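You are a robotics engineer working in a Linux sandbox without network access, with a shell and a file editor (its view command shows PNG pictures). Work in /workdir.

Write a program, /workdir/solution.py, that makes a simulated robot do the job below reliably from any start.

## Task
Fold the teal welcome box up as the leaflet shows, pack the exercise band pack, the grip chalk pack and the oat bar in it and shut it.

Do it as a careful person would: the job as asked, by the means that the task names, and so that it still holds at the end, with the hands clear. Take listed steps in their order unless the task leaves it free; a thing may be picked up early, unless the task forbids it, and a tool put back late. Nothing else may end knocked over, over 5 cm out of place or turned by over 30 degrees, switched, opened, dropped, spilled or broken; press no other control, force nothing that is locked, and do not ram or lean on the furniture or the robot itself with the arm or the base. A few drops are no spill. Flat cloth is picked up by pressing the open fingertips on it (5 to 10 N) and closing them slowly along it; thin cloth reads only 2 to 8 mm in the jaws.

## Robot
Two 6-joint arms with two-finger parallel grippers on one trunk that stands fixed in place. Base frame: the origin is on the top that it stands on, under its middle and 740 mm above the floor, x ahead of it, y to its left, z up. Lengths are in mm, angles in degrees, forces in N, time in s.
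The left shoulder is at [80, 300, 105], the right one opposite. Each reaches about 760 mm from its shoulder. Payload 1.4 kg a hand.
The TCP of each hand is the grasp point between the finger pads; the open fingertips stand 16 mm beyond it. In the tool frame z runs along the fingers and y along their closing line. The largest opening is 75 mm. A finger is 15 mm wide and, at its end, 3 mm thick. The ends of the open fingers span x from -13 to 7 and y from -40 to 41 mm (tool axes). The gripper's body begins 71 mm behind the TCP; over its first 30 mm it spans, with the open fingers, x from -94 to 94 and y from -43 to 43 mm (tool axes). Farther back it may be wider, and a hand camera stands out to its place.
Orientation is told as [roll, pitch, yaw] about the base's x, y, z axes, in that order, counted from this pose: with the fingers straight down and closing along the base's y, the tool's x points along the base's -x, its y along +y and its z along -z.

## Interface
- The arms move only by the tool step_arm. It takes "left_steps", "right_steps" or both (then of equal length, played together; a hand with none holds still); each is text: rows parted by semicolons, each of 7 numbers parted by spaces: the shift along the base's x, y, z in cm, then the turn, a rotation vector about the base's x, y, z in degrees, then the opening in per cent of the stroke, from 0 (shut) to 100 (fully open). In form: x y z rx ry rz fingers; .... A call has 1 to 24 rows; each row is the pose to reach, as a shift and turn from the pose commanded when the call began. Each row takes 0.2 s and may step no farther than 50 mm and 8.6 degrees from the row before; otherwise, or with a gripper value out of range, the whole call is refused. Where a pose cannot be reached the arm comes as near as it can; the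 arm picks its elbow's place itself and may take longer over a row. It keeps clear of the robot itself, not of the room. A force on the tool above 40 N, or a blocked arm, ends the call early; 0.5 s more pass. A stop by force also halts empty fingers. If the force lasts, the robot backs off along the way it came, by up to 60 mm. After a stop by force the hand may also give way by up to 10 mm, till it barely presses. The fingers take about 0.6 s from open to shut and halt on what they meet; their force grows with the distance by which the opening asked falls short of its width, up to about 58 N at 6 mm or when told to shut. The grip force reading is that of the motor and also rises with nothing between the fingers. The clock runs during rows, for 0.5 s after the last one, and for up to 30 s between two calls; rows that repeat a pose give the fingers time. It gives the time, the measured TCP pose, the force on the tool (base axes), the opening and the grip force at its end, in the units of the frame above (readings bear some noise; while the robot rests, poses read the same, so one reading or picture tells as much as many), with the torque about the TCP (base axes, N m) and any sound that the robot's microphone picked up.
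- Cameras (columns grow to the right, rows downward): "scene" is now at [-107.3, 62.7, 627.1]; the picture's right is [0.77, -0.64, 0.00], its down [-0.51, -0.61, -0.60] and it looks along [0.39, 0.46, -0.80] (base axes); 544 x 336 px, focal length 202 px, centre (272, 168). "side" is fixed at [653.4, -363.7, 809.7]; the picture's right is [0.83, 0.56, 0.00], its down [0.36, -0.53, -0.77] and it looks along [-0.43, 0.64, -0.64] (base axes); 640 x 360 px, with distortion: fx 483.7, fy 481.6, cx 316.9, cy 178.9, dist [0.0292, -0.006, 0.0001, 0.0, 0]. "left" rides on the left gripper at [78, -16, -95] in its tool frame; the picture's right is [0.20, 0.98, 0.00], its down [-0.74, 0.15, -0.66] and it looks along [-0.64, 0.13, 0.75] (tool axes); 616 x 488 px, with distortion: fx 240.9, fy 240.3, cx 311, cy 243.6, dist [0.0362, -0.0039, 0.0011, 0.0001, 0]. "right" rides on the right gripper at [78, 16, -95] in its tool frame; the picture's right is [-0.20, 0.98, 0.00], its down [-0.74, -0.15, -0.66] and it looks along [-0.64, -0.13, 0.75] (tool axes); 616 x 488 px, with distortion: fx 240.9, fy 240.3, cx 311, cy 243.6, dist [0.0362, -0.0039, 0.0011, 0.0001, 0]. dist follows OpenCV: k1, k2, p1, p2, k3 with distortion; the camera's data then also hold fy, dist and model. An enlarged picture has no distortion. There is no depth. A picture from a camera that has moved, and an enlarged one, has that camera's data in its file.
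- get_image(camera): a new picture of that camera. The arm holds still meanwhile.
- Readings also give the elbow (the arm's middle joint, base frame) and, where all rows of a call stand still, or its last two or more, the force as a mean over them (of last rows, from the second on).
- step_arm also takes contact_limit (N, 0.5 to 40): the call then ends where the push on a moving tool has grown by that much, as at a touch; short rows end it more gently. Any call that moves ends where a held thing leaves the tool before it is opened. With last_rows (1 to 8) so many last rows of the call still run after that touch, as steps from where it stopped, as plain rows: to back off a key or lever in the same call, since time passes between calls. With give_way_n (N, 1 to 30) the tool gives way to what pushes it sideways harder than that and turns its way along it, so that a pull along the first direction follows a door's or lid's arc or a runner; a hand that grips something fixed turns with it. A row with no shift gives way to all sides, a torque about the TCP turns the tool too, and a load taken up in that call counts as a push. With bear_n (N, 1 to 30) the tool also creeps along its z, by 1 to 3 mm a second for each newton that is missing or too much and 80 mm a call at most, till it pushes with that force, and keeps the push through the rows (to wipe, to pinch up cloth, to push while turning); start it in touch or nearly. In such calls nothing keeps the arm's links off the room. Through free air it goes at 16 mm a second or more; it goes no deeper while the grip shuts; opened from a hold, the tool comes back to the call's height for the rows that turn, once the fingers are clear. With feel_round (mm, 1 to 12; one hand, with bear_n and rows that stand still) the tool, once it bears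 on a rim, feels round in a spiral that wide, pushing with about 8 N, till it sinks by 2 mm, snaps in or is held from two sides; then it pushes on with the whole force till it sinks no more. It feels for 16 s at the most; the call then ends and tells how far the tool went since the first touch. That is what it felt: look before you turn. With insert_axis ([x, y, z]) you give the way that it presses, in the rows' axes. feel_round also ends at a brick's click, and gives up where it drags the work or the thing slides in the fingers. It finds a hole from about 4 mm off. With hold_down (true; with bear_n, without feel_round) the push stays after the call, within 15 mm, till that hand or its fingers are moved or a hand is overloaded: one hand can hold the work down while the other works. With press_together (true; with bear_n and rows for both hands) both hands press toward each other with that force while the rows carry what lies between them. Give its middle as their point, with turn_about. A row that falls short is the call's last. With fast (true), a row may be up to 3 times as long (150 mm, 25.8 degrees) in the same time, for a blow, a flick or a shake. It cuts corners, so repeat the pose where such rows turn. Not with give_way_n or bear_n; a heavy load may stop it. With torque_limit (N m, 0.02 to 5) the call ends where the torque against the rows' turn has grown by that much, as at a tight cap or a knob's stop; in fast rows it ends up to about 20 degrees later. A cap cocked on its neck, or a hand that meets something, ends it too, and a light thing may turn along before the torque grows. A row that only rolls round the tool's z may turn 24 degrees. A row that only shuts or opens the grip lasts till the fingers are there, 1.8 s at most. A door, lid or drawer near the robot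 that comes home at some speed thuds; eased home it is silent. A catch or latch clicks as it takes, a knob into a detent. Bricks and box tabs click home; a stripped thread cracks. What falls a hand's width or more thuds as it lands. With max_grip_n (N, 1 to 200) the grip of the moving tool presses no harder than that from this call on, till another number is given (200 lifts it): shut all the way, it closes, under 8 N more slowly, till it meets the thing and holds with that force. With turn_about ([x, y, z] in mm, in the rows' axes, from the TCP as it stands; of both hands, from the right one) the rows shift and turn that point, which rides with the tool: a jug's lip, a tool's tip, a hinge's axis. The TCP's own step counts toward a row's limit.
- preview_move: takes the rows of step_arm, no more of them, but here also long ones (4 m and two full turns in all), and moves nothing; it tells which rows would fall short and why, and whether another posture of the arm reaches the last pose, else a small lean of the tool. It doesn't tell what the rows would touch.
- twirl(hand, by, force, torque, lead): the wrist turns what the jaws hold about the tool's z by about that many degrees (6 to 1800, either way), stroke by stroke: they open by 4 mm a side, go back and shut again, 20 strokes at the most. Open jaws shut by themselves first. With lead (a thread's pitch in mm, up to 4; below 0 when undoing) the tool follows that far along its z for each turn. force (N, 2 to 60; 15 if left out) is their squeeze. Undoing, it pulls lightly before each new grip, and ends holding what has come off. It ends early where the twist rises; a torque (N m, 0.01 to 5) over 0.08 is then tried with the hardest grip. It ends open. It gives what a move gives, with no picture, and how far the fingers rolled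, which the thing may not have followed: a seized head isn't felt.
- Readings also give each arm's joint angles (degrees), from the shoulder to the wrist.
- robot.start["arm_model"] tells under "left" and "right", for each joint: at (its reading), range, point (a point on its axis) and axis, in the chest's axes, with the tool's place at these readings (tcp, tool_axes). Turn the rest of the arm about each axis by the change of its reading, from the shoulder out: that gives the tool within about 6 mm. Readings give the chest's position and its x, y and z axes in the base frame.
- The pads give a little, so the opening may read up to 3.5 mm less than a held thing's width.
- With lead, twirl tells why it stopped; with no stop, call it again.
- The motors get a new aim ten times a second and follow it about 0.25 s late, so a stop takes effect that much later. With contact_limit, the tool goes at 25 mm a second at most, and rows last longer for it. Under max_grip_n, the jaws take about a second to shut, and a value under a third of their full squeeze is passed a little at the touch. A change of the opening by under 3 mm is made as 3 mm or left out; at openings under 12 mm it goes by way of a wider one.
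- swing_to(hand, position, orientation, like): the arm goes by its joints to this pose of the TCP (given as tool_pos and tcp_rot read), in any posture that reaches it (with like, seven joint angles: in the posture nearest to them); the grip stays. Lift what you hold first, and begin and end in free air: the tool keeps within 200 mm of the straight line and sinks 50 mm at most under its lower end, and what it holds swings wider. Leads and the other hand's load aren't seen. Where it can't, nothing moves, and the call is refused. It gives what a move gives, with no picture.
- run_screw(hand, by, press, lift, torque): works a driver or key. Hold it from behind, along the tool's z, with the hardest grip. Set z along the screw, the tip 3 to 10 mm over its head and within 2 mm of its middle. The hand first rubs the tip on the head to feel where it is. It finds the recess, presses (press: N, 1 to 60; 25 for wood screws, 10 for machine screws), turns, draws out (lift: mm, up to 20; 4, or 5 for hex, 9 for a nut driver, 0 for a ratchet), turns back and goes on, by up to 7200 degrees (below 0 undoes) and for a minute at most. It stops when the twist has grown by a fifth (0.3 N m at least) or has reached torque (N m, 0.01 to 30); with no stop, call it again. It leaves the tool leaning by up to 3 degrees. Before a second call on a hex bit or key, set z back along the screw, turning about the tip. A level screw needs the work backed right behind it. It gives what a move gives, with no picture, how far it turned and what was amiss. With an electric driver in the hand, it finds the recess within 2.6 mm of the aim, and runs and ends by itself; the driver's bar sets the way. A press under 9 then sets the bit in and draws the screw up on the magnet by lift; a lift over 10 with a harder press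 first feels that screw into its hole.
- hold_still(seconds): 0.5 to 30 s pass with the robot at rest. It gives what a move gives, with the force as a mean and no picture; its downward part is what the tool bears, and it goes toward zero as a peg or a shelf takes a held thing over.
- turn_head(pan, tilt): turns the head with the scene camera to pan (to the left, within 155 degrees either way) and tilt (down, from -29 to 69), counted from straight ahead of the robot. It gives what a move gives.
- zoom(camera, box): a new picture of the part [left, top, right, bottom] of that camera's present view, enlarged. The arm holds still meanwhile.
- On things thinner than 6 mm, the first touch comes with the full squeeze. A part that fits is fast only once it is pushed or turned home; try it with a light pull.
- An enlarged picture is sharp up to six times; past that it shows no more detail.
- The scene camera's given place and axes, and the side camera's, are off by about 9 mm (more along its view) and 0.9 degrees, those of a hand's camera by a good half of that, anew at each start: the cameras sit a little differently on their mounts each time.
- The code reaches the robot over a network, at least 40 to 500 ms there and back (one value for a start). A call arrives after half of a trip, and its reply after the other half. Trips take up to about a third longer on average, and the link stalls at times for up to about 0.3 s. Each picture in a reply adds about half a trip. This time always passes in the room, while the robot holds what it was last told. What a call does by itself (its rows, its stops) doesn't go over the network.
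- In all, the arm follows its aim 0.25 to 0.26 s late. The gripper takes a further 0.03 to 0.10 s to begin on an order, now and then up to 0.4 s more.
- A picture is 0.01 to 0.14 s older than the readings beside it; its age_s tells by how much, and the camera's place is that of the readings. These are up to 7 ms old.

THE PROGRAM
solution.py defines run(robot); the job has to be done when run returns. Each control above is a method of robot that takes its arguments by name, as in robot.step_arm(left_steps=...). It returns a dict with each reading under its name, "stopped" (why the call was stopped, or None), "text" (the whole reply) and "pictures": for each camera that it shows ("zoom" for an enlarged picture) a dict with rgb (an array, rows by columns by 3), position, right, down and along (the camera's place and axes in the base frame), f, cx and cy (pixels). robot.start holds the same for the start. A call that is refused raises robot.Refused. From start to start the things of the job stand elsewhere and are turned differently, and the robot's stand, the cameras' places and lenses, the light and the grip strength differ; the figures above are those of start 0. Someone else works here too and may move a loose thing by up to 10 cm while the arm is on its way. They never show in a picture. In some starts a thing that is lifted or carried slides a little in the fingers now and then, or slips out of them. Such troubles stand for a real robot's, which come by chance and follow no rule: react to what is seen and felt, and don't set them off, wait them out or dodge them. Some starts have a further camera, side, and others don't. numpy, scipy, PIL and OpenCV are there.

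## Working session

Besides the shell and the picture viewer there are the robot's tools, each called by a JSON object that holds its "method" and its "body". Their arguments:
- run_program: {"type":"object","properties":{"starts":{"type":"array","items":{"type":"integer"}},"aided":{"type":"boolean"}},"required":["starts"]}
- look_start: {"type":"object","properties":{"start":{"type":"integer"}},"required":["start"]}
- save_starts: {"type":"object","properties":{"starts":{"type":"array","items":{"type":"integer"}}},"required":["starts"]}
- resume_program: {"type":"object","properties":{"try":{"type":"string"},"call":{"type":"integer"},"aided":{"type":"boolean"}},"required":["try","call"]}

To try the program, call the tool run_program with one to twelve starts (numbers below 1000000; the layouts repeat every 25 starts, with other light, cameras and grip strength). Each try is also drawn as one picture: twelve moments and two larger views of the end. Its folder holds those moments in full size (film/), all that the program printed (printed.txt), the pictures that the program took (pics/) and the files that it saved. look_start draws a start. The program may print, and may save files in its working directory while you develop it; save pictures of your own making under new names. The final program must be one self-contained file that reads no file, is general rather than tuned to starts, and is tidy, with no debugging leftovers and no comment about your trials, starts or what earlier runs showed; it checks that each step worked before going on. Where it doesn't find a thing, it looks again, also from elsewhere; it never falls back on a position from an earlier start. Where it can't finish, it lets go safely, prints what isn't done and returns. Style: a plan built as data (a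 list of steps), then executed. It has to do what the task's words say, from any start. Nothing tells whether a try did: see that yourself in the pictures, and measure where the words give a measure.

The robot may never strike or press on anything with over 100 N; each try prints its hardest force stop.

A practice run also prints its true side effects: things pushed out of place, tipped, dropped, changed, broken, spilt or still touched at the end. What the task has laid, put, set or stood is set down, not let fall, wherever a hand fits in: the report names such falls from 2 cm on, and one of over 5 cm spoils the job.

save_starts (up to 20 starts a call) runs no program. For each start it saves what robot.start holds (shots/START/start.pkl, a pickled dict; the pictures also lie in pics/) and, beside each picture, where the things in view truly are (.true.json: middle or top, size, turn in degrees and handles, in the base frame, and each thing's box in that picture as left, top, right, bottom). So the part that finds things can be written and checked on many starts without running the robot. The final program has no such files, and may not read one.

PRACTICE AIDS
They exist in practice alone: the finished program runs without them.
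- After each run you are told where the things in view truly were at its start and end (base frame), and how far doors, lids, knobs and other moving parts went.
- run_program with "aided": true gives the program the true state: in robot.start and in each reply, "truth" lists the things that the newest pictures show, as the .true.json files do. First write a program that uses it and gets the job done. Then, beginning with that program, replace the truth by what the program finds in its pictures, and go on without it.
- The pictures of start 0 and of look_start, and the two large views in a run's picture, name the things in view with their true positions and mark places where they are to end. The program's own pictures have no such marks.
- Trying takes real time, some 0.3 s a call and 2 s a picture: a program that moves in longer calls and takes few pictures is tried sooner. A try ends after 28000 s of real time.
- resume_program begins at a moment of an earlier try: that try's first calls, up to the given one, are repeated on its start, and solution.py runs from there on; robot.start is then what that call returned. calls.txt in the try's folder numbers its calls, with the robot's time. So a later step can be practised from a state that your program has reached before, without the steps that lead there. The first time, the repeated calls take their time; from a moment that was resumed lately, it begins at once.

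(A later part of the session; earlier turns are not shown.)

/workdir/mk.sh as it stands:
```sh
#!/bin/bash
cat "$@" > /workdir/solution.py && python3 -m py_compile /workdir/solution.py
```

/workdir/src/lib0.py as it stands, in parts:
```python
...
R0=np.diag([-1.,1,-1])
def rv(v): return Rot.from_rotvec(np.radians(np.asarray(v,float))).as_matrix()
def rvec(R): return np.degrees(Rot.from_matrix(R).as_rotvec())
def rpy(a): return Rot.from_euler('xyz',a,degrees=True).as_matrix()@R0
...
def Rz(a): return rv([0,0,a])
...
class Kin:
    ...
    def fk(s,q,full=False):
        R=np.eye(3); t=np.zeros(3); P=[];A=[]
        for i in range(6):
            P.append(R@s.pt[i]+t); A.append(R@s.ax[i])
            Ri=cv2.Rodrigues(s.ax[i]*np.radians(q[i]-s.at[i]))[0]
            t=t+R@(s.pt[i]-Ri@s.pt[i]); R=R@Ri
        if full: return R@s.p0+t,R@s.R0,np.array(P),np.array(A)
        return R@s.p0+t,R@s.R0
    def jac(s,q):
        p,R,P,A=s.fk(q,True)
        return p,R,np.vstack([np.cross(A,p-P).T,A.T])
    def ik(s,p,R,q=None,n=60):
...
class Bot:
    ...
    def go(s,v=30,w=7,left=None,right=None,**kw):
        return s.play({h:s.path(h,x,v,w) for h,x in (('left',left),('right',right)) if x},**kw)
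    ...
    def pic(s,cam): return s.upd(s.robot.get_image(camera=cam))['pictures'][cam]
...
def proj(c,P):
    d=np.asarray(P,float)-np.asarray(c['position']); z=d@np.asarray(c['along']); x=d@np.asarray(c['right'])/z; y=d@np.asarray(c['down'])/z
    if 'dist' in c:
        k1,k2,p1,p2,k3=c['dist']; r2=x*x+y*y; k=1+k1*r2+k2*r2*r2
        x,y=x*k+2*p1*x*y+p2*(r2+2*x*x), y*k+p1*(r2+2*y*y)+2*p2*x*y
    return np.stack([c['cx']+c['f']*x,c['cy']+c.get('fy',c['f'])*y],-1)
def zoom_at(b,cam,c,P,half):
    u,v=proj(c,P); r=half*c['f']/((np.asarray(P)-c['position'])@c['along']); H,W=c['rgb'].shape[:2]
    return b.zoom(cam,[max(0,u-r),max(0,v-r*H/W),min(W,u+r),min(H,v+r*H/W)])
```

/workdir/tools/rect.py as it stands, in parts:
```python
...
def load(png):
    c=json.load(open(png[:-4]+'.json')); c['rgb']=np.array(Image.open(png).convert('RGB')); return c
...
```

View /workdir/tmp/r.png

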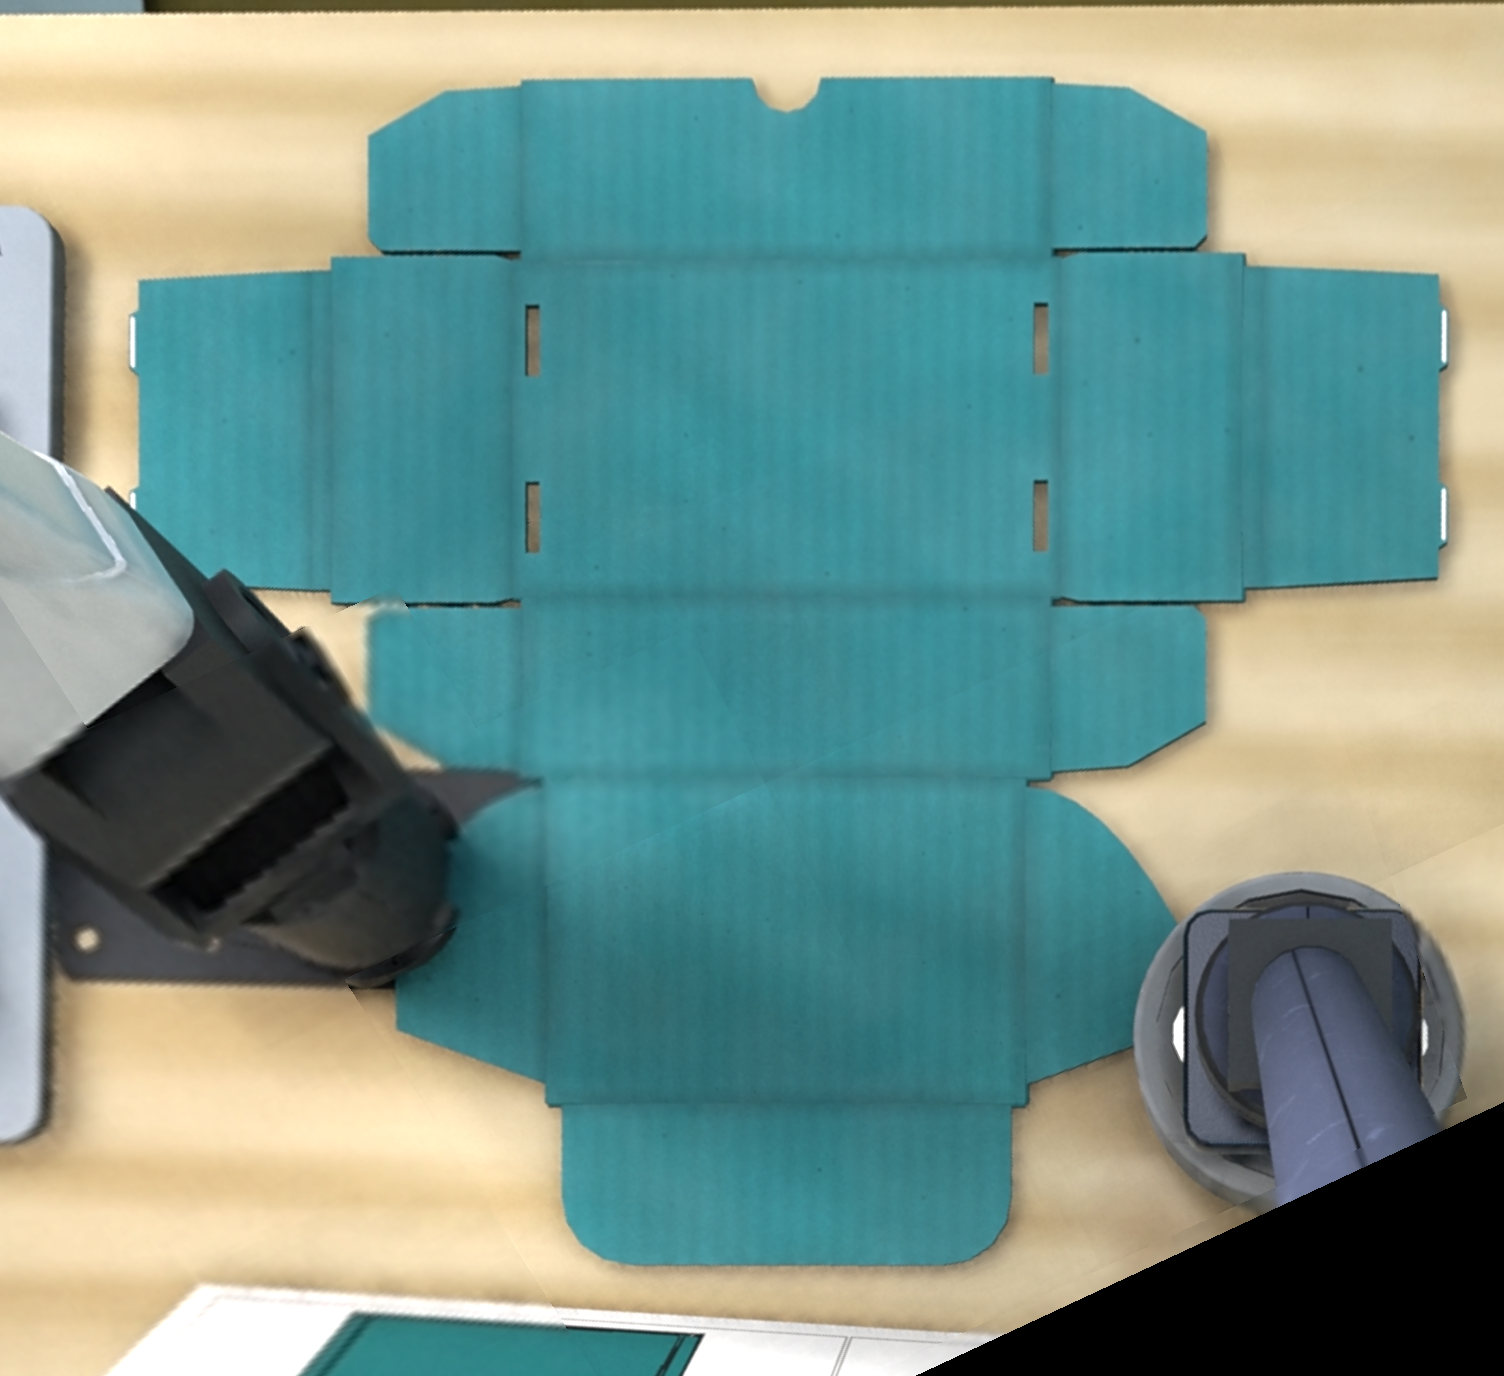

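```bash
cd /workdir; cat > src/box0.py <<'E'
def _mirror(pts,sx=1,sy=1): return [(x*sx,y*sy) for x,y in pts]
EAR=[(57.5,85),(57.5,130.5),(61,134.2),(94,134.2),(108.5,109.5),(109.5,85)]
OUTER=[(55.5,88.3),(55.5,146.3),(-55.5,146.3),(-55.5,88.3)]
TOP=[(51.5,146.3),(51.5,153.1),(-51.5,153.1),(-51.5,146.3)]
INNER=[(51.5,153.1),(48.5,208),(-48.5,208),(-51.5,153.1)]
WING=[(-114.5,77.2),(-117,87),(-123,96),(-132,105),(-143,114),(-160,125),(-193,125),(-210,77.2)]
HALF=[(101,0),(102.5,5.5),(106,9.3),(111.5,11),(111.5,85),(109.5,85),(108.5,109.5),(94,134.2),(61,134.2),(57.5,130.5),None,
 (55.5,136),(55.5,146.3),(51.5,146.3),(48.5,208),(39,208),None,(18,208),(-18,208),None,(-39,208),(-48.5,208),(-51.5,146.3),(-55.5,146.3),(-55.5,136),None,
 (-57.5,130.5),(-61,134.2),(-94,134.2),(-108.5,109.5),(-109.5,88),None,*WING[1:],(-217,77.2),(-217,72),(-250,72),(-259,69.6),(-265.6,63),(-268,54),(-268,0)]
def outline(step=5):
    P=[];N=[]
    segs=[(a,b) for a,b in zip(HALF,HALF[1:]) if a and b]
    for sx in (1,-1):
        q=[(17*sx,79),(17*sx,83.6),(39.5*sx,83.6),(39.5*sx,79)][::sx]; segs+=list(zip(q,q[1:]+q[:1]))
    for a,b in segs:
        a,b=np.array(a,float),np.array(b,float); L=np.linalg.norm(b-a); n=max(1,int(round(L/step))); t=(b-a)/L
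        for k in range(n):
            for sy in (1,-1):
                P.append(np.r_[(a+(b-a)*(k+.5)/n)*[1,sy],3]); N.append([t[1],-t[0]*sy,0])
    return np.array(P),np.array(N)
OP,ON=outline()
def jpath(b,h,p,R,g=None,q1=None):
    k=b.kin[h]; q0,_=k.ik(*b.cmd[h],b.q(h))
    if q1 is None: q1,e=k.ik(np.array(p,float),R,q0)
    n=int(np.abs(q1-q0).max()/5)+1
    return [(*k.fk(q0+(q1-q0)*i/n),g) for i in range(1,n+1)]
def box_pose(T):
    o=np.array(T['box']['centre'],float); o[2]=0
    return o,Rz(T['box']['yaw']-90)
E
cat > exp/e3.py <<'E'
def run(robot):
    b=Bot(robot); rng=np.random.default_rng(1); o,Rb=box_pose(b.T); W=OP@Rb.T+o
    data=[]
    robot.turn_head(pan=10,tilt=62)
    for h,sg in (('left',1),('right',-1)):
        k=b.kin[h]; c0=robot.start['pictures'][h]; p0,Rr=np.array(robot.start[h+'_tool_pos']),rpy(robot.start[h+'_tcp_rot'])
        n=0
        while n<26:
            p=rng.uniform([150,-60,60],[300,170,170]); yaw=np.degrees(np.arctan2(p[1]-300*sg,p[0]-60))
            R=Rz(yaw)@rv([rng.uniform(-35,35),rng.uniform(-45,25),0])@Rz(rng.uniform(-100,100))@R0
            q0=k.at.copy(); q0[0]=-yaw*sg; q,e=k.ik(p,R,q0)
            if e>0.5 or (np.minimum(q-k.rng[:,0],k.rng[:,1]-q)<5).any(): continue
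            D=R@Rr.T; c=dict(c0,position=p+D@(c0['position']-p0),right=D@c0['right'],down=D@c0['down'],along=D@c0['along'])
            uv=proj(c,W); ok=(uv[:,0]>0)&(uv[:,0]<616)&(uv[:,1]>0)&(uv[:,1]<260)&((W-c['position'])@c['along']>10)
            if ok.sum()<100 or c['position'][2]<110: continue
            w=jpath(b,h,p,R,0 if n%2 else 100,q)
            if min(x[0][2] for x in w)<45: continue
            b.go(**{h:w+[w[-1]]},v=45,w=8); n+=1
            data.append(dict(h=h,r={a:x for a,x in b.r.items() if a not in('pictures','truth')},cmd=b.cmd[h],pic=b.pic(h)))
        b.go(**{h:jpath(b,h,(300,330*sg,150),R0)},v=45,w=8)
        if h=='left':
            c=b.pic('scene'); data.append(dict(h='scene',pic=zoom_at(b,'scene',c,o+Rb@[-60,0,0],330)))
    pickle.dump((data,b.T,robot.start['arm_model']),open('cal.pkl','wb'))
E
./mk.sh src/lib0.py src/box0.py exp/e3.py
```

```text
(no output)
```

{"method": "run_program", "body": {"starts": [17,7], "aided": true}}

```text
start 17: the program ran to its end; ended at 230 s after 117 calls; force stops 0; side effects: none; picture: runs/008_start17/film.png
truly, at the start (base frame, mm): teal welcome box middle [196.0, 83.0, 2.0], turned 116.0 degrees; exercise band pack middle [29.0, 498.0, 17.0], turned 79.0 degrees; teal welcome box inside top [192.0, 82.0, 3.0], turned 116.0 degrees; grip chalk pack middle [116.0, 475.0, 17.0], turned 76.0 degrees; oat bar middle [198.0, 454.0, 16.0], turned 72.0 degrees; teal welcome box right front ear middle [221.0, 217.0, 2.0], turned to -0.0 degrees (shut 90.0, open 0.0); teal welcome box front wall middle [270.0, 120.0, 2.0], turned to 0.0 degrees (shut 90.0, open 0.0); teal welcome box left inner wall middle [277.0, -79.0, 2.0], turned to 0.0 degrees (shut 90.0, open 0.0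); teal welcome box right outer wall middle [144.0, 189.0, 2.0], turned to -0.0 degrees (shut 90.0, open 0.0); teal welcome box right wall top middle [129.0, 218.0, 2.0], turned to 0.0 degrees (shut 90.0, open 0.0); teal welcome box left wall top middle [262.0, -51.0, 2.0], turned to 0.0 degrees (shut 90.0, open 0.0); teal welcome box left front ear middle [317.0, 22.0, 2.0], turned to -0.0 degrees (shut 90.0, open 0.0); teal welcome box right inner wall middle [115.0, 246.0, 2.0], turned to 0.0 degrees (shut 90.0, open 0.0); teal welcome box left outer wall middle [248.0, -22.0, 2.0], turned to -0.0 degrees (shut 90.0, open 0.0); welcome box board middle [121.0, 474.0, 4.0], turned 76.0 degrees; teal welcome box left back ear middle [171.0, -50.0, 2.0], turned to 0.0 degrees (shut 90.0, open 0.0)
truly, at the end (base frame, mm): teal welcome box middle [196.0, 83.0, 2.0], turned 116.0 degrees; exercise band pack middle [29.0, 498.0, 17.0], turned 79.0 degrees; teal welcome box inside top [192.0, 82.0, 3.0], turned 116.0 degrees; grip chalk pack middle [116.0, 475.0, 17.0], turned 76.0 degrees; oat bar middle [198.0, 454.0, 16.0], turned 72.0 degrees; teal welcome box right front ear middle [221.0, 217.0, 2.0], turned to -0.0 degrees (shut 90.0, open 0.0); teal welcome box right inner wall middle [115.0, 246.0, 2.0], turned to 0.0 degrees (shut 90.0, open 0.0); teal welcome box right wall top middle [129.0, 218.0, 2.0], turned to 0.0 degrees (shut 90.0, open 0.0); teal welcome box right outer wall middle [144.0, 189.0, 2.0], turned to -0.0 degrees (shut 90.0, open 0.0); teal welcome box front wall middle [270.0, 120.0, 2.0], turned to 0.0 degrees (shut 90.0, open 0.0); welcome box board middle [121.0, 474.0, 4.0], turned 76.0 degrees; teal welcome box left inner wall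 middle [277.0, -79.0, 2.0], turned to 0.0 degrees (shut 90.0, open 0.0); teal welcome box left wall top middle [262.0, -51.0, 2.0], turned to 0.0 degrees (shut 90.0, open 0.0); teal welcome box right back ear middle [74.0, 144.0, 2.0], turned to 0.0 degrees (shut 90.0, open 0.0); teal welcome box left back ear middle [171.0, -50.0, 2.0], turned to 0.0 degrees (shut 90.0, open 0.0); teal welcome box left front ear middle [317.0, 22.0, 2.0], turned to -0.0 degrees (shut 90.0, open 0.0)
truly, parts that move: teal welcome box right front ear turns from 90 (shut) to 0 (open) degrees: -0 at the start, -0 to -0 on the way, -0 at the end; teal welcome box front wall turns from 90 (shut) to 0 (open) degrees: 0 at the start, 0 to 0 on the way, 0 at the end; teal welcome box left inner wall turns from 90 (shut) to 0 (open) degrees: 0 at the start, 0 to 0 on the way, 0 at the end; teal welcome box right outer wall turns from 90 (shut) to 0 (open) degrees: -0 at the start, -0 to -0 on the way, -0 at the end; teal welcome box right wall top turns from 90 (shut) to 0 (open) degrees: 0 at the start, 0 to 0 on the way, 0 at the end; teal welcome box left wall top turns from 90 (shut) to 0 (open) degrees: 0 at the start, 0 to 0 on the way, 0 at the end; teal welcome box left front ear turns from 90 (shut) to 0 (open) degrees: -0 at the start, -0 to -0 on the way, -0 at the end; teal welcome box right inner wall turns from 90 (shut) to 0 (open) degrees: 0 at the start, 0 to 0 on the way, 0 at the end

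start 7: the program ran to its end; ended at 251 s after 116 calls; force stops 0; side effects: none; picture: runs/008_start7/film.png
truly, at the start (base frame, mm): teal welcome box middle [203.0, 163.0, 2.0], turned 90.0 degrees; exercise band pack middle [30.0, 480.0, 17.0], turned 93.0 degrees; teal welcome box inside top [199.0, 163.0, 3.0], turned 90.0 degrees; grip chalk pack middle [120.0, 479.0, 17.0], turned 89.0 degrees; oat bar middle [205.0, 478.0, 16.0], turned 86.0 degrees; teal welcome box right front ear middle [285.0, 271.0, 2.0], turned to -0.0 degrees (shut 90.0, open 0.0); teal welcome box front wall middle [286.0, 163.0, 2.0], turned to 0.0 degrees (shut 90.0, open 0.0); teal welcome box right outer wall middle [203.0, 280.0, 2.0], turned to -0.0 degrees (shut 90.0, open 0.0); teal welcome box right wall top middle [203.0, 313.0, 2.0], turned to 0.0 degrees (shut 90.0, open 0.0); teal welcome box right inner wall middle [204.0, 345.0, 2.0], turned to 0.0 degrees (shut 90.0, open 0.0); teal welcome box left front ear middle [285.0, 54.0, 2.0], turned to -0.0 degrees (shut 90.0, open 0.0); teal welcome box right back ear middle [122.0, 272.0, 2.0], turned to 0.0 degrees (shut 90.0, open 0.0); teal welcome box back wall middle [120.0, 163.0, 2.0], turned to -0.0 degrees (shut 90.0, open 0.0); teal welcome box left outer wall middle [203.0, 45.0, 2.0], turned to -0.0 degrees (shut 90.0, open 0.0); welcome box board middle [125.0, 479.0, 4.0], turned 89.0 degrees; teal welcome box left inner wall middle [203.0, -19.0, 2.0], turned to 0.0 degrees (shut 90.0, open 0.0)
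truly, at the end (base frame, mm): teal welcome box middle [203.0, 163.0, 2.0], turned 90.0 degrees; exercise band pack middle [30.0, 480.0, 17.0], turned 93.0 degrees; teal welcome box inside top [199.0, 163.0, 3.0], turned 90.0 degrees; grip chalk pack middle [120.0, 479.0, 17.0], turned 89.0 degrees; oat bar middle [205.0, 478.0, 16.0], turned 86.0 degrees; teal welcome box right front ear middle [285.0, 271.0, 2.0], turned to -0.0 degrees (shut 90.0, open 0.0); teal welcome box right inner wall middle [204.0, 345.0, 2.0], turned to 0.0 degrees (shut 90.0, open 0.0); teal welcome box right wall top middle [203.0, 313.0, 2.0], turned to 0.0 degrees (shut 90.0, open 0.0); teal welcome box right outer wall middle [203.0, 280.0, 2.0], turned to -0.0 degrees (shut 90.0, open 0.0); teal welcome box front wall middle [286.0, 163.0, 2.0], turned to 0.0 degrees (shut 90.0, open 0.0); teal welcome box right back ear middle [122.0, 272.0, 2.0], turned to 0.0 degrees (shut 90.0, open 0.0); welcome box board middle [125.0, 479.0, 4.0], turned 89.0 degrees; teal welcome box back wall middle [120.0, 163.0, 2.0], turned to -0.0 degrees (shut 90.0, open 0.0); teal welcome box right lid wing middle [38.0, 261.0, 2.0], turned to 0.0 degrees (shut 90.0, open 0.0); teal welcome box left front ear middle [285.0, 54.0, 2.0], turned to -0.0 degrees (shut 90.0, open 0.0); teal welcome box left outer wall middle [203.0, 45.0, 2.0], turned to -0.0 degrees (shut 90.0, open 0.0)
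truly, parts that move: teal welcome box right front ear turns from 90 (shut) to 0 (open) degrees: -0 at the start, -0 to -0 on the way, -0 at the end; teal welcome box front wall turns from 90 (shut) to 0 (open) degrees: 0 at the start, 0 to 0 on the way, 0 at the end; teal welcome box right outer wall turns from 90 (shut) to 0 (open) degrees: -0 at the start, -0 to -0 on the way, -0 at the end; teal welcome box right wall top turns from 90 (shut) to 0 (open) degrees: 0 at the start, 0 to 0 on the way, 0 at the end; teal welcome box right inner wall turns from 90 (shut) to 0 (open) degrees: 0 at the start, 0 to 0 on the way, 0 at the end; teal welcome box left front ear turns from 90 (shut) to 0 (open) degrees: -0 at the start, -0 to -0 on the way, -0 at the end; teal welcome box right back ear turns from 90 (shut) to 0 (open) degrees: 0 at the start, 0 to 0 on the way, 0 at the end; teal welcome box back wall turns from 90 (shut) to 0 (open) degrees: -0 at the start, -0 to -0 on the way, -0 at the end
```

```bash
cd /workdir; ls runs/008_start7 | head; cat > src/vis0.py <<'E'
def teal_maps(rgb):
    im=cv2.GaussianBlur(rgb.astype(np.float32),(0,0),0.7); r,g,b=im[...,0],im[...,1],im[...,2]; s=r+g+b+12
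    lin=(g+b)/2-r
    mask=(2*lin/s>0.27)&((b-g)/s<0.2)&((g-b)/s<0.13)
    return lin,mask,s/3
def cam_moved(c,x):
    D=cv2.Rodrigues(np.radians(x[3:6]))[0]
    return dict(c,position=c['position']+x[:3],right=D@c['right'],down=D@c['down'],along=D@c['along'])
def sample(im,uv): 
    uv=uv.astype(np.float32); return cv2.remap(im,uv[...,0]-.5,uv[...,1]-.5,cv2.INTER_LINEAR,borderValue=np.nan)
def find_edges(maps,c,P,N,rng):
    lin,mask,lum=maps; H,Wd=lin.shape
    uv=proj(c,P); T=np.cross([0,0,1.],N); t=proj(c,P+T*.5)-uv; n=np.column_stack([t[:,1],-t[:,0]]); n/=np.linalg.norm(n,axis=1)[:,None]+1e-9
    n*=np.sign(((proj(c,P+N*.5)-uv)*n).sum(1))[:,None]
    dep=(P-c['position'])@c['along']; d=P-c['position']
    ok=(dep>20)&(dep/np.linalg.norm(d,axis=1)>0.45)&(uv[:,0]>2)&(uv[:,0]<Wd-2)&(uv[:,1]>2)&(uv[:,1]<H-2)
    s=np.arange(-rng-3,rng+3.1,.5); G=uv[:,None]+n[:,None]*s[None,:,None]; G[~ok]=0
    L=sample(lin,G); M=sample(mask.astype(np.float32),G)>.5; U=sample(lum,G)
    hit=np.zeros(M.shape,bool); hit[:,6:-7]=M[:,6:-7]&~M[:,7:-6]&M[:,2:-11]&~M[:,10:-3]
    idx=np.where(hit,np.abs(s),1e3).argmin(1); ok&=hit.any(1); out=np.zeros(len(P))
    for i in np.nonzero(ok)[0]:
        j=idx[i]; a=L[i,j-6:j+8]
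        if np.isnan(a).any() or a[-4:].min()>-3 and U[i,j+6]<0.8*U[i,j-5]: ok[i]=False; continue
        hi=a[:4].mean(); lo=a[-4:].min(); k=np.nonzero(a<(hi+lo)/2)[0]
        if not len(k) or k[0]==0: ok[i]=False; continue
        k=k[0]; out[i]=s[j-6+k-1]+.5*(a[k-1]-(hi+lo)/2)/(a[k-1]-a[k])
    return ok,uv+n*out[:,None],n
def fit_cam(c,P,N,sig=(8,8,8,4,4,4),ranges=(45,35,25,16,10,6,4,3,3)):
    maps=teal_maps(c['rgb']); x=np.zeros(6); sig=np.array(sig,float)
    for rng in ranges:
        ok,tg,n=find_edges(maps,cam_moved(c,x),P,N,rng)
        f=lambda x:((proj(cam_moved(c,x),P[ok])-tg[ok])*n[ok]).sum(1)
        for _ in range(4):
            r=f(x); Jm=np.column_stack([(f(x+np.eye(6)[i]*.01)-r)/.01 for i in range(6)]); sc=max(.5,rng/5)
            w=1/(1+(r/sc)**2)/sc**2/(4 if rng>6 else 1); Hs=Jm.T@(Jm*w[:,None])
            x=x-np.linalg.solve(Hs+np.diag(sig**-2),Jm.T@(w*r)+x/sig**2)
    return x,Hs,(P[ok],tg[ok],n[ok]),f(x)
E
cat > tmp/a.py <<'E'
for f in ('lib0','box0','vis0'): exec(open(f'src/{f}.py').read())
from PIL import Image
import sys
for run in ('008_start17','008_start7'):
    data,T,am=pickle.load(open(f'runs/{run}/cal.pkl','rb'))
    o=np.array(T['box']['centre'],float);o[2]=0
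    d=np.array(T['right inner wall']['centre'])-T['left inner wall']['centre']; Rb=Rz(np.degrees(np.arctan2(d[1],d[0]))-90)
    P=OP@Rb.T+o; N=ON@Rb.T; ims=[]
    for D in data:
        c=D['pic']; x,Hs,obs,r=fit_cam(c,P,N); D['x']=x; D['H']=Hs; D['obs']=obs; D['res']=r
        if run[-2:]=='17': print(D['h'][0],x,len(r),(abs(r)<1).sum(),'%.2f'%np.median(abs(r)),np.array(D['r'][D['h']+'_joint angles'])[J] if 'r' in D else '')
        im=c['rgb'].copy()
        for u in proj(cam_moved(c,x),obs[0]): cv2.circle(im,(int(u[0]),int(u[1])),1,(255,0,0),-1)
        if D['h']!='scene': ims.append(cv2.resize(im[:330],(462,248)))
        c.pop('rgb')
    pickle.dump((data,T,am),open(f'tmp/{run}.pkl','wb'))
Image.fromarray(np.vstack([np.hstack(ims[i*12:i*12+4]) for i in range(4)])).save('tmp/m.png')
E
python3 tmp/a.py
```

```text
cal.pkl
calls.txt
film
film.png
pics
printed.txt
solution.py
l [ 4.3 17.9 -4.6  1.4  0.  -1.2] 166 162 0.17 [ 53.7 -34.1 139.5  39.8  88.8 -15.7]
l [-14.1   2.8   3.2   0.6   0.1  -1.5] 223 207 0.29 [ 51.8   3.3 102.9  67.   73.1  79.2]
l [-12.3   4.9  -4.    1.4   1.   -1. ] 171 171 0.15 [ 65.   21.   77.6  79.3 108.2  84.5]
l [-6.9  6.2  7.9 -0.1  0.3 -1. ] 239 213 0.22 [ 44.7  12.  106.   76.6  63.5  44.4]
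l [-9.6 12.1  1.1  0.8  0.7 -1.3] 164 164 0.17 [53.2 14.6 81.2 75.7 88.7 44.6]
l [-12.1   9.3  -9.6   1.9   0.4  -1.4] 154 154 0.13 [ 65.  -39.5 131.9  58.1 112.5  62.1]
l [ 1.1 20.9 -1.8  2.3  0.1 -1. ] 132 130 0.19 [ 85.6 -19.3 124.7  55.1 132.2  14.9]
l [ 9.  13.1 -2.3  1.4 -0.  -1.1] 115 107 0.17 [ 52.3  20.9  74.6  66.6  66.2 -38.2]
l [ 5.1 16.4 -7.7  0.6  0.  -1.3] 137 129 0.20 [ 44.9  13.5 101.5  46.4  51.9 -23.5]
l [ 7.1 13.2  5.4  1.4  0.9 -0.9] 165 151 0.22 [ 74.2   6.7 105.5  71.2 104.   -3. ]
l [12.5 11.4 -1.1  0.5  0.8 -1.4] 180 174 0.18 [ 45.8   6.7  92.9  74.1  80.1 -57.9]
l [ 4.4 15.3 -0.   0.6  0.6 -1.7] 167 160 0.14 [ 41.7  -9.2 108.4  68.2  80.1 -28.1]
l [ 1.5 18.5 -4.   1.3 -0.2 -1. ] 132 126 0.18 [ 61.3   2.1 110.2  45.6  74.8   7.9]
l [14.8  8.9  5.9  1.2  1.2 -0.8] 178 170 0.15 [ 68.1  -1.6 118.8  61.4 109.4 -47.9]
l [-12.1   4.5  -8.9   2.    0.7  -1.3] 152 151 0.13 [ 71.9  -9.5 124.1  50.3 114.2  96.2]
l [-13.5  -1.4   3.6   0.2   0.5  -1.3] 170 167 0.16 [ 28.3  -9.7 122.   56.1  73.2  71.5]
l [ 5.6 14.5  1.5  0.   0.7 -0.9] 230 219 0.24 [ 44.3 -10.5 111.6  80.4  79.5 -25.8]
l [ 1.4 18.  -0.9  0.9  0.6 -1.5] 151 151 0.17 [ 49.5 -13.9 130.6  45.6  85.   -6.9]
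l [-6.3 13.6  2.5  1.4  1.  -1.1] 147 147 0.11 [ 64.9 -18.3 122.7  72.2 109.2  32.2]
l [-12.8   7.6  -8.7   1.7  -0.5  -1.5] 175 168 0.21 [ 65.4 -17.1 124.2  38.1  91.2  81.5]
l [17.5  7.1  5.4  2.1  0.1 -1.2] 184 170 0.24 [ 86.1 -13.2 133.3  38.5 112.  -54.4]
l [12.9 12.4  3.   2.1 -0.3 -1.3] 105 105 0.19 [ 81.1  -8.8 129.8  35.4 102.7 -38.9]
l [16.2 -1.9  1.7  1.3  0.5 -1.1] 199 183 0.23 [ 80.7  18.5  81.6  78.7 101.5 -80.4]
l [16.   7.   1.7  1.6 -0.3 -1.6] 163 156 0.22 [ 62.4 -41.5 154.5  23.4  89.9 -75. ]
l [15.4 -1.2  7.1  2.4  0.2 -0.9] 197 183 0.23 [ 90.8  -5.1 125.2  49.6 122.4 -73.3]
l [15.9  0.7  7.2  2.3  0.2 -0.7] 180 168 0.23 [ 91.3   2.  118.9  54.5 121.4 -61.8]
s [  6.3 -16.2 -12.8   0.5  -1.1   0.7] 291 290 0.19 
r [-12.5  -2.8  -4.4  -1.2  -2.8   3.6] 100 99 0.17 [ 63.8  28.8  78.3  60.9 116.7  82.9]
r [ 5.   8.9 -3.   0.7 -4.   3.8] 135 129 0.22 [ 71.7  22.6  79.   63.3  91.4 -12.5]
r [  6.2   7.8 -10.9   1.8  -4.9   4.5] 167 164 0.20 [ 47.6  29.7  75.5  80.9  60.8 -29.2]
r [-9.7 -2.8 -5.6 -1.5 -3.8  2.1] 107 107 0.21 [ 72.9 -27.6 135.6  34.9 126.3  83. ]
r [-4.3 17.4  9.  -0.  -3.6  2.9] 116 116 0.20 [ 84.   10.8  94.3  52.9 112.3 -54.3]
r [ 7.8  7.2 -0.7 -0.2 -5.9  2.9] 147 146 0.24 [ 43.6  -4.3 108.1  46.7  64.1 -28.5]
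r [ 6.   7.  -3.6  1.  -3.9  4.1] 184 178 0.21 [67.8  7.8 97.9 62.2 87.6 -8.9]
r [ -4.6  -1.4 -15.9   2.1  -4.5   4.3] 128 127 0.18 [60.8 43.3 59.  74.9 61.2 25.5]
r [-15.8  -4.1  -9.2   0.8  -4.2   4. ] 152 146 0.18 [60.4 16.  95.4 61.6 79.  81. ]
r [ 5.7 14.6 -0.3  1.1 -4.3  3.7] 140 136 0.22 [ 70.7  11.5  96.7  54.8  80.3 -33.6]
r [-10.1  18.5  13.9   0.2  -4.5   2.4] 167 156 0.25 [ 82.  -11.9 128.1  29.8 101.3 -83. ]
r [-12.2  -3.2 -12.    0.5  -5.3   3.3] 167 161 0.17 [ 59.4   1.1 115.8  37.1  77.8  69.9]
r [ -5.8  -1.2 -16.7   1.6  -5.3   3.6] 130 127 0.15 [51.7 31.8 77.8 61.9 54.  27.5]
r [ 2.7  5.7  2.7 -1.  -3.3  3.2] 132 132 0.13 [ 68.8  11.3  92.6  58.  112.1  -0.6]
r [ 4.8  5.4 -4.9  0.2 -5.1  3.4] 139 139 0.22 [54.7 14.2 92.6 50.2 74.4 -5.3]
r [ 1.7  2.7  0.3 -0.7 -3.5  3.1] 148 148 0.16 [ 78.4   7.  102.   48.2 115.9  19.5]
r [-10.2  -5.1  -8.9   0.9  -3.9   4.4] 157 147 0.19 [64.  15.5 98.8 61.  86.5 64. ]
r [-3.6 21.4  8.4  1.  -4.   3.3] 174 157 0.20 [ 79.3  -8.6 121.7  48.2  89.7 -67.5]
r [-14.   -4.8 -11.8   0.9  -5.2   3.7] 173 166 0.21 [ 54.3   2.1 118.3  46.2  68.6  66.4]
r [ 4.6  5.  -5.3  1.1 -3.1  4.4] 158 157 0.22 [73.3 24.6 75.1 76.6 93.8  2.9]
r [ -6.6  -3.  -12.4   1.1  -4.8   3.8] 139 139 0.17 [66.4 26.1 80.2 54.  78.7 49.4]
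r [-6.2 15.4 13.7 -0.9 -2.9  2.2] 138 133 0.19 [ 94.6  -6.  141.2  22.2 132.7 -46.2]
r [-8.4 -5.  -8.7 -0.1 -4.4  4.3] 149 147 0.18 [ 50.2   5.5 101.1  63.2  86.5  49.8]
r [-9.3 -3.3 -5.8 -0.8 -3.3  3.9] 100 100 0.17 [50.7 17.9 72.9 78.  96.4 59.7]
r [-13.1  -2.5 -14.7   0.2  -6.1   3.1] 216 208 0.23 [ 35.2  -6.6 119.6  55.1  50.3  44.3]
r [-3.1 22.3  5.2  0.5 -3.   4. ] 218 204 0.20 [ 74.6   2.8 102.8  70.6  99.4 -66.7]
```

View /workdir/tmp/m.png

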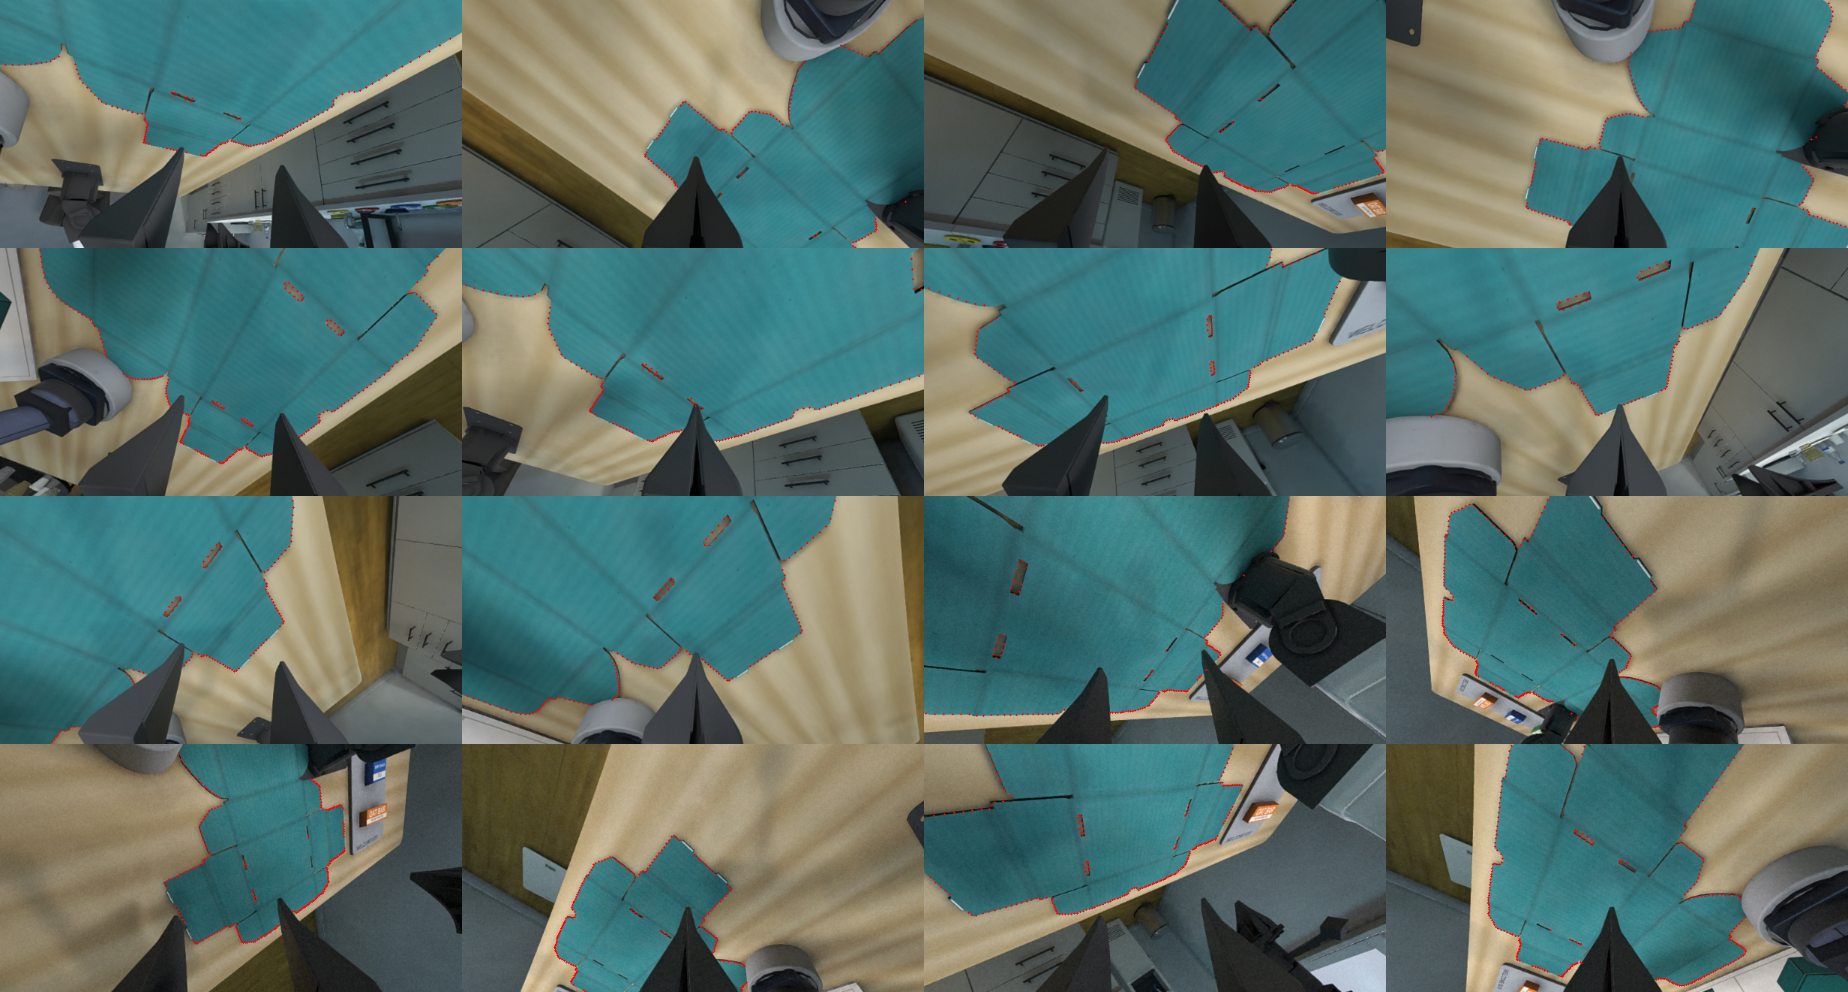

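```bash
cd /workdir; cat > tmp/b.py <<'E'
for f in ('lib0','box0','vis0'): exec(open(f'src/{f}.py').read())
from scipy.optimize import least_squares
np.set_printoptions(precision=2)
def grav(k,q):
    p,R,P,A=k.fk(q,True)
    ms=[(1.5,(P[1]+P[2])/2,1),(1.0,(P[2]+P[3])/2,2),(0.45,P[3]*.3+P[4]*.7,3),(0.4,P[5],4),(0.7,p-R[:,2]*90,5)]
    return np.array([sum(np.cross(c-P[j],[0,0,-9.81*m])@A[j] for m,c,l in ms if l>=j)/1000 for j in range(6)])
for run in ('008_start17','008_start7'):
  data,T,am=pickle.load(open(f'tmp/{run}.pkl','rb'))
  for h in ('left','right'):
    k=Kin(am[h]); DD=[D for D in data if D['h']==h]
    qp=k.at
    for D in DD:
        D['q']=np.array(D['r'][h+'_joint angles'])[J]; D['g']=grav(k,D['q']); D['dir']=np.sign(D['q']-qp); qp=D['q']
        D['L']=np.linalg.cholesky(np.linalg.inv(np.linalg.inv(D['H'])+np.diag([.3,.3,.3,.1,.1,.1])**2)).T
        D['J']=k.jac(D['q'])
    def pred(x,D):
        dq=x[6:12]+x[12:18]*D['g']+x[18:24]*D['dir']+x[24:30]*np.tanh(D['g']/.05)+x[36:42]*(D['q']-k.at)/90
        p,R,Jm=D['J']; p1,R1=k.fk(D['q']+dq); c=D['pic']
        B=rv(x[33:36]); p1=B@(p1-k.pt[0])+k.pt[0]+x[30:33]; R1=B@R1
        pc=p1+R1@(R.T@(c['position']-p)+x[:3]); Dm=R1@rv(x[3:6])@R.T
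        return np.r_[pc-c['position'],rvec(Dm)]
    for name,on in [('mount+off',[]),('+base',[4]),('+base+flex',[1,4]),('+base+dir',[2,4]),('+base+gsign',[3,4]),('+base+scale',[5,4]),('all',[1,2,3,4,5])]:
        sig=np.r_[10,10,10,2,2,2,[3]*6,[1 if 1 in on else 1e-4]*6,[1 if 2 in on else 1e-4]*6,[1 if 3 in on else 1e-4]*6,np.array([2,2,2,.5,.5,.5])*(1 if 4 in on else 1e-4),[1 if 5 in on else 1e-4]*6]
        f=lambda z:np.r_[np.concatenate([D['L']@(pred(z*sig,D)-D['x']) for D in DD]),z]
        s=least_squares(f,np.zeros(42),loss='soft_l1',f_scale=2,max_nfev=12); x=s.x*sig
        E=np.array([pred(x,D)-D['x'] for D in DD])
        print(run,h,name,'cost %.0f'%s.cost,'rms',np.sqrt((E**2).mean(0)))
        if name in('mount+off','all'): print('     ',*[x[i:i+6] for i in range(0,42 if name=='all' else 12,6)])
E
python3 tmp/b.py
```

```text
008_start17 left mount+off cost 353 rms [1.37 1.54 1.57 0.33 0.21 0.24]
      [12.73  5.78 -3.17 -0.04 -0.03  0.7 ] [-0.76  0.6   0.08  0.54 -0.5  -1.39]
008_start17 left +base cost 189 rms [1.08 0.87 0.85 0.25 0.2  0.19]
008_start17 left +base+flex cost 140 rms [1.03 0.86 0.68 0.17 0.15 0.17]
008_start17 left +base+dir cost 117 rms [0.81 0.67 0.84 0.24 0.14 0.14]
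008_start17 left +base+gsign cost 143 rms [0.99 0.77 0.71 0.19 0.18 0.17]
008_start17 left +base+scale cost 136 rms [1.03 0.79 0.81 0.19 0.17 0.16]
008_start17 left all cost 64 rms [0.69 0.54 0.68 0.16 0.09 0.11]
      [13.27  5.64 -4.16 -0.02  0.17  0.34] [-0.13  2.23 -1.14  0.39 -1.14 -1.13] [ 0.   -0.2   0.35  0.02  0.91  0.83] [-0.17 -0.11 -0.04 -0.05 -0.08 -0.07] [-0.    0.23 -0.12  0.12  0.06 -0.13] [ 5.67 -0.43 -0.57 -0.04 -1.1   0.  ] [-0.24  2.71 -0.4  -0.43  0.04 -0.11]
008_start17 right mount+off cost 670 rms [2.8  1.23 0.99 0.67 0.65 0.3 ]
      [-1.27 -0.26 -0.58 -0.18 -0.13  3.17] [ 2.6   0.23  0.07 -2.27  2.92 -5.37]
008_start17 right +base cost 134 rms [0.64 0.7  0.69 0.15 0.18 0.16]
008_start17 right +base+flex cost 103 rms [0.64 0.59 0.69 0.17 0.16 0.12]
008_start17 right +base+dir cost 101 rms [0.56 0.64 0.65 0.12 0.17 0.13]
008_start17 right +base+gsign cost 111 rms [0.71 0.64 0.7  0.14 0.19 0.12]
008_start17 right +base+scale cost 97 rms [0.67 0.52 0.65 0.12 0.17 0.15]
008_start17 right all cost 100 rms [0.71 0.65 0.53 0.13 0.15 0.15]
      [-0.96 -7.2  -0.76 -0.1   0.03 -0.57] [ 0.84 -0.17 -0.64 -2.36  1.8  -3.71] [-0.    0.04  0.11 -0.18 -0.1   0.56] [-0.09 -0.09 -0.05 -0.06 -0.04 -0.11] [-0.   -0.02 -0.07  0.05  0.06 -0.06] [-12.49   3.82  -0.9   -0.5   -0.64   0.02] [-0.88 -0.09 -0.23 -0.68 -0.38  0.15]
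008_start7 left mount+off cost 303 rms [1.53 1.45 1.36 0.33 0.23 0.27]
      [ 2.35  1.11 -8.57  0.05 -0.29  0.61] [-1.07 -0.14  1.04  0.35 -1.13  0.11]
008_start7 left +base cost 172 rms [1.06 0.99 0.9  0.29 0.16 0.24]
008_start7 left +base+flex cost 130 rms [1.   1.07 0.84 0.25 0.15 0.23]
008_start7 left +base+dir cost 107 rms [0.98 0.98 0.89 0.26 0.17 0.19]
008_start7 left +base+gsign cost 126 rms [0.97 1.01 0.9  0.26 0.16 0.23]
008_start7 left +base+scale cost 132 rms [0.95 0.89 0.9  0.24 0.13 0.22]
008_start7 left all cost 74 rms [0.89 0.98 0.81 0.23 0.16 0.18]
      [ 2.52 -0.08 -7.96  0.02 -0.29 -0.1 ] [-0.47  0.44  0.02  0.9  -1.84  0.11] [-0.   -0.03  0.06  0.21  0.03 -0.64] [-0.18 -0.07 -0.04 -0.06 -0.08 -0.06] [-0.    0.05  0.    0.1   0.    0.15] [ 4.79  3.28 -2.2   0.28 -0.81  0.01] [ 0.05  0.72 -0.25 -0.06 -0.26  0.01]
008_start7 right mount+off cost 370 rms [1.94 0.72 1.25 0.16 0.47 0.26]
      [ 1.16  6.63 -0.64 -0.05 -0.13  0.63] [ 0.15  0.06  0.59 -0.79 -0.43 -0.85]
008_start7 right +base cost 148 rms [1.03 0.65 0.51 0.11 0.18 0.21]
008_start7 right +base+flex cost 110 rms [0.94 0.6  0.4  0.1  0.16 0.18]
008_start7 right +base+dir cost 73 rms [0.73 0.63 0.41 0.09 0.13 0.1 ]
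008_start7 right +base+gsign cost 122 rms [1.   0.6  0.43 0.11 0.17 0.18]
008_start7 right +base+scale cost 108 rms [1.02 0.5  0.4  0.1  0.17 0.16]
008_start7 right all cost 44 rms [0.67 0.5  0.34 0.08 0.12 0.08]
      [ 2.68  3.66 -0.15 -0.09 -0.23 -0.62] [-0.32  0.8  -0.53 -0.99 -1.05  0.21] [-0.   -0.05  0.19 -0.01  0.19  0.87] [-0.16 -0.04 -0.04 -0.03 -0.06 -0.07] [-0.    0.09 -0.06  0.03  0.08 -0.06] [-1.92 -0.27  1.01 -0.25 -0.85 -0.01] [-0.05  1.12 -0.04 -0.27 -0.09  0.01]
```

```bash
cd /workdir; cat > tmp/c.py <<'E'
exec(open('tmp/b.py').read().split('for run')[0])
for run in ('008_start17','008_start7'):
  data,T,am=pickle.load(open(f'tmp/{run}.pkl','rb'))
  for h in ('left','right'):
    k=Kin(am[h]); DD=[D for D in data if D['h']==h]; qp=k.at; E=[];S=[];G=[];JI=[];DQ=[]
    for D in DD:
        q=np.array(D['r'][h+'_joint angles'])[J]; qc,_=k.ik(*D['cmd'],q); E.append(q-qc); S.append(np.sign(qc-qp)); DQ.append(qc-qp); G.append(grav(k,q)); qp=qc
        JI.append(np.linalg.inv(k.jac(q)[2]))
    E,S,G,JI,DQ=map(np.array,(E,S,G,JI,DQ))
    def f(x):
        off=np.degrees(JI@np.r_[x[:3],np.radians(x[3:6])])
        return ((off-S*(x[6:12]+x[18:24]*abs(G))+G*x[12:18]-E)*(abs(DQ)>3)).ravel()
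    s=least_squares(lambda x:np.r_[f(x),x*.02],np.zeros(24),loss='soft_l1',f_scale=.2); x=s.x
    print(run,h,'cmd0',x[:6],'fric',x[6:12],'sag',x[12:18],'loadfric',x[18:],'rms',np.sqrt((f(x).reshape(-1,6)**2).mean(0)))
print(np.c_[DQ,E,G[:,1:4]][:14])
E
python3 tmp/c.py; head -30 runs/008_start7/calls.txt
```

```text
008_start17 left cmd0 [-0.7   0.92 -1.31  0.25  0.22  0.03] fric [0.56 0.45 0.92 0.99 0.94 1.04] sag [-0.    0.02 -0.    0.03 -0.02  0.8 ] loadfric [-0.    0.09  0.03 -0.06  0.56 -0.29] rms [0.14 0.18 0.25 0.12 0.16 0.2 ]
008_start17 right cmd0 [-0.21 -0.53 -1.08 -0.21  0.06  0.07] fric [0.45 0.59 0.25 0.82 0.97 0.93] sag [ 0.   -0.    0.04  0.06  0.44  0.57] loadfric [ 0.    0.09  0.17 -0.04  0.03 -0.79] rms [0.12 0.21 0.26 0.19 0.21 0.18]
008_start7 left cmd0 [-0.08  0.27 -0.11  0.08  0.03 -0.  ] fric [0.53 0.17 1.3  1.02 1.03 0.95] sag [0.   0.03 0.03 0.16 0.25 0.16] loadfric [ 0.    0.15 -0.04 -0.17 -0.15  0.74] rms [0.13 0.14 0.15 0.15 0.2  0.14]
008_start7 right cmd0 [ 0.13 -0.13  0.16  0.03  0.04 -0.02] fric [0.46 0.35 0.52 0.66 0.71 0.91] sag [0.   0.03 0.01 0.16 0.5  0.18] loadfric [-0.    0.12  0.09  0.27  0.36  0.1 ] rms [0.15 0.18 0.17 0.19 0.21 0.13]
[[  65.74    7.81    1.9   -31.76  -20.4    21.42    0.06   -1.55   -0.27    0.49    0.76   -0.64   10.07    5.52    0.46]
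 [  13.54  -43.39   46.88   -2.34   21.69  -90.59   -0.49    1.14   -1.15    0.93   -0.63    1.15    4.28    5.56    0.55]
 [ -25.96   12.74   -5.55   -1.85  -22.89  135.78    0.37   -0.7     0.99    0.68    1.06   -0.93    5.57    5.22    0.36]
 [  13.3    34.03  -56.18   24.67   24.53 -136.24   -0.43   -1.23    0.87   -0.39   -0.86    1.11   10.42    5.42    0.37]
 [   6.5   -11.24   13.04    7.05    2.3    70.7    -0.53    1.71   -0.97   -0.54   -0.56   -0.89    8.91    4.97   -0.1 ]
 [  -9.07  -12.51   19.47  -47.09  -41.57  -60.66    0.54    1.52   -0.94    0.95    1.21    0.97    8.36    6.17    1.11]
 [   1.28   14.04  -12.28   22.71   24.75  109.     -0.34   -1.22    1.25   -0.86   -0.64   -1.02    9.29    5.53    0.47]
 [  29.29  -34.34   60.94  -31.68   56.56  -97.27   -0.63    1.03   -0.99    1.22   -1.5     1.05    3.89    4.78    0.44]
 [ -45.6    13.43  -42.11   42.72  -48.74   97.54    0.37   -1.01    1.32   -0.9     0.84   -0.99    6.1     5.29    0.23]
 [  12.94    8.69  -13.89   -4.06   25.94  -24.62   -0.37   -1.09    1.31    0.46   -1.2     1.03    7.53    5.46    0.39]
 [ -27.94  -22.43   34.42   -5.91  -62.83   17.84    0.27    1.33   -1.      0.87    1.13   -1.1     4.29    5.19    0.19]
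 [  40.28   11.28  -19.24   17.52   51.59 -111.61   -0.61   -0.95    1.14   -0.55   -0.96    0.81    5.63    5.18    0.11]
 [  -6.21  -14.51   17.97  -45.11   -9.55  120.04    0.6     1.27   -1.13    1.36    0.78   -0.83    4.79    6.17    1.12]
 [  10.38   40.5   -50.48   51.09    3.65 -108.12   -0.58   -1.14    1.15   -0.93   -0.87    0.99    9.26    5.14    0.09]]
1 1.6 s turn_head
2 5.2 s step_arm
3 5.5 s get_image
4 10.7 s step_arm
5 10.9 s get_image
6 13.7 s step_arm
7 14.0 s get_image
8 17.1 s step_arm
9 17.4 s get_image
10 19.7 s step_arm
11 20.0 s get_image
12 23.6 s step_arm
13 23.9 s get_image
14 27.1 s step_arm
15 27.3 s get_image
16 29.7 s step_arm
17 30.0 s get_image
18 33.5 s step_arm
19 33.8 s get_image
20 36.4 s step_arm
21 36.7 s get_image
22 42.4 s step_arm
23 42.7 s get_image
24 45.2 s step_arm
25 45.5 s get_image
26 51.3 s step_arm
27 52.5 s step_arm
28 52.8 s get_image
29 55.6 s step_arm
30 55.9 s get_image
```

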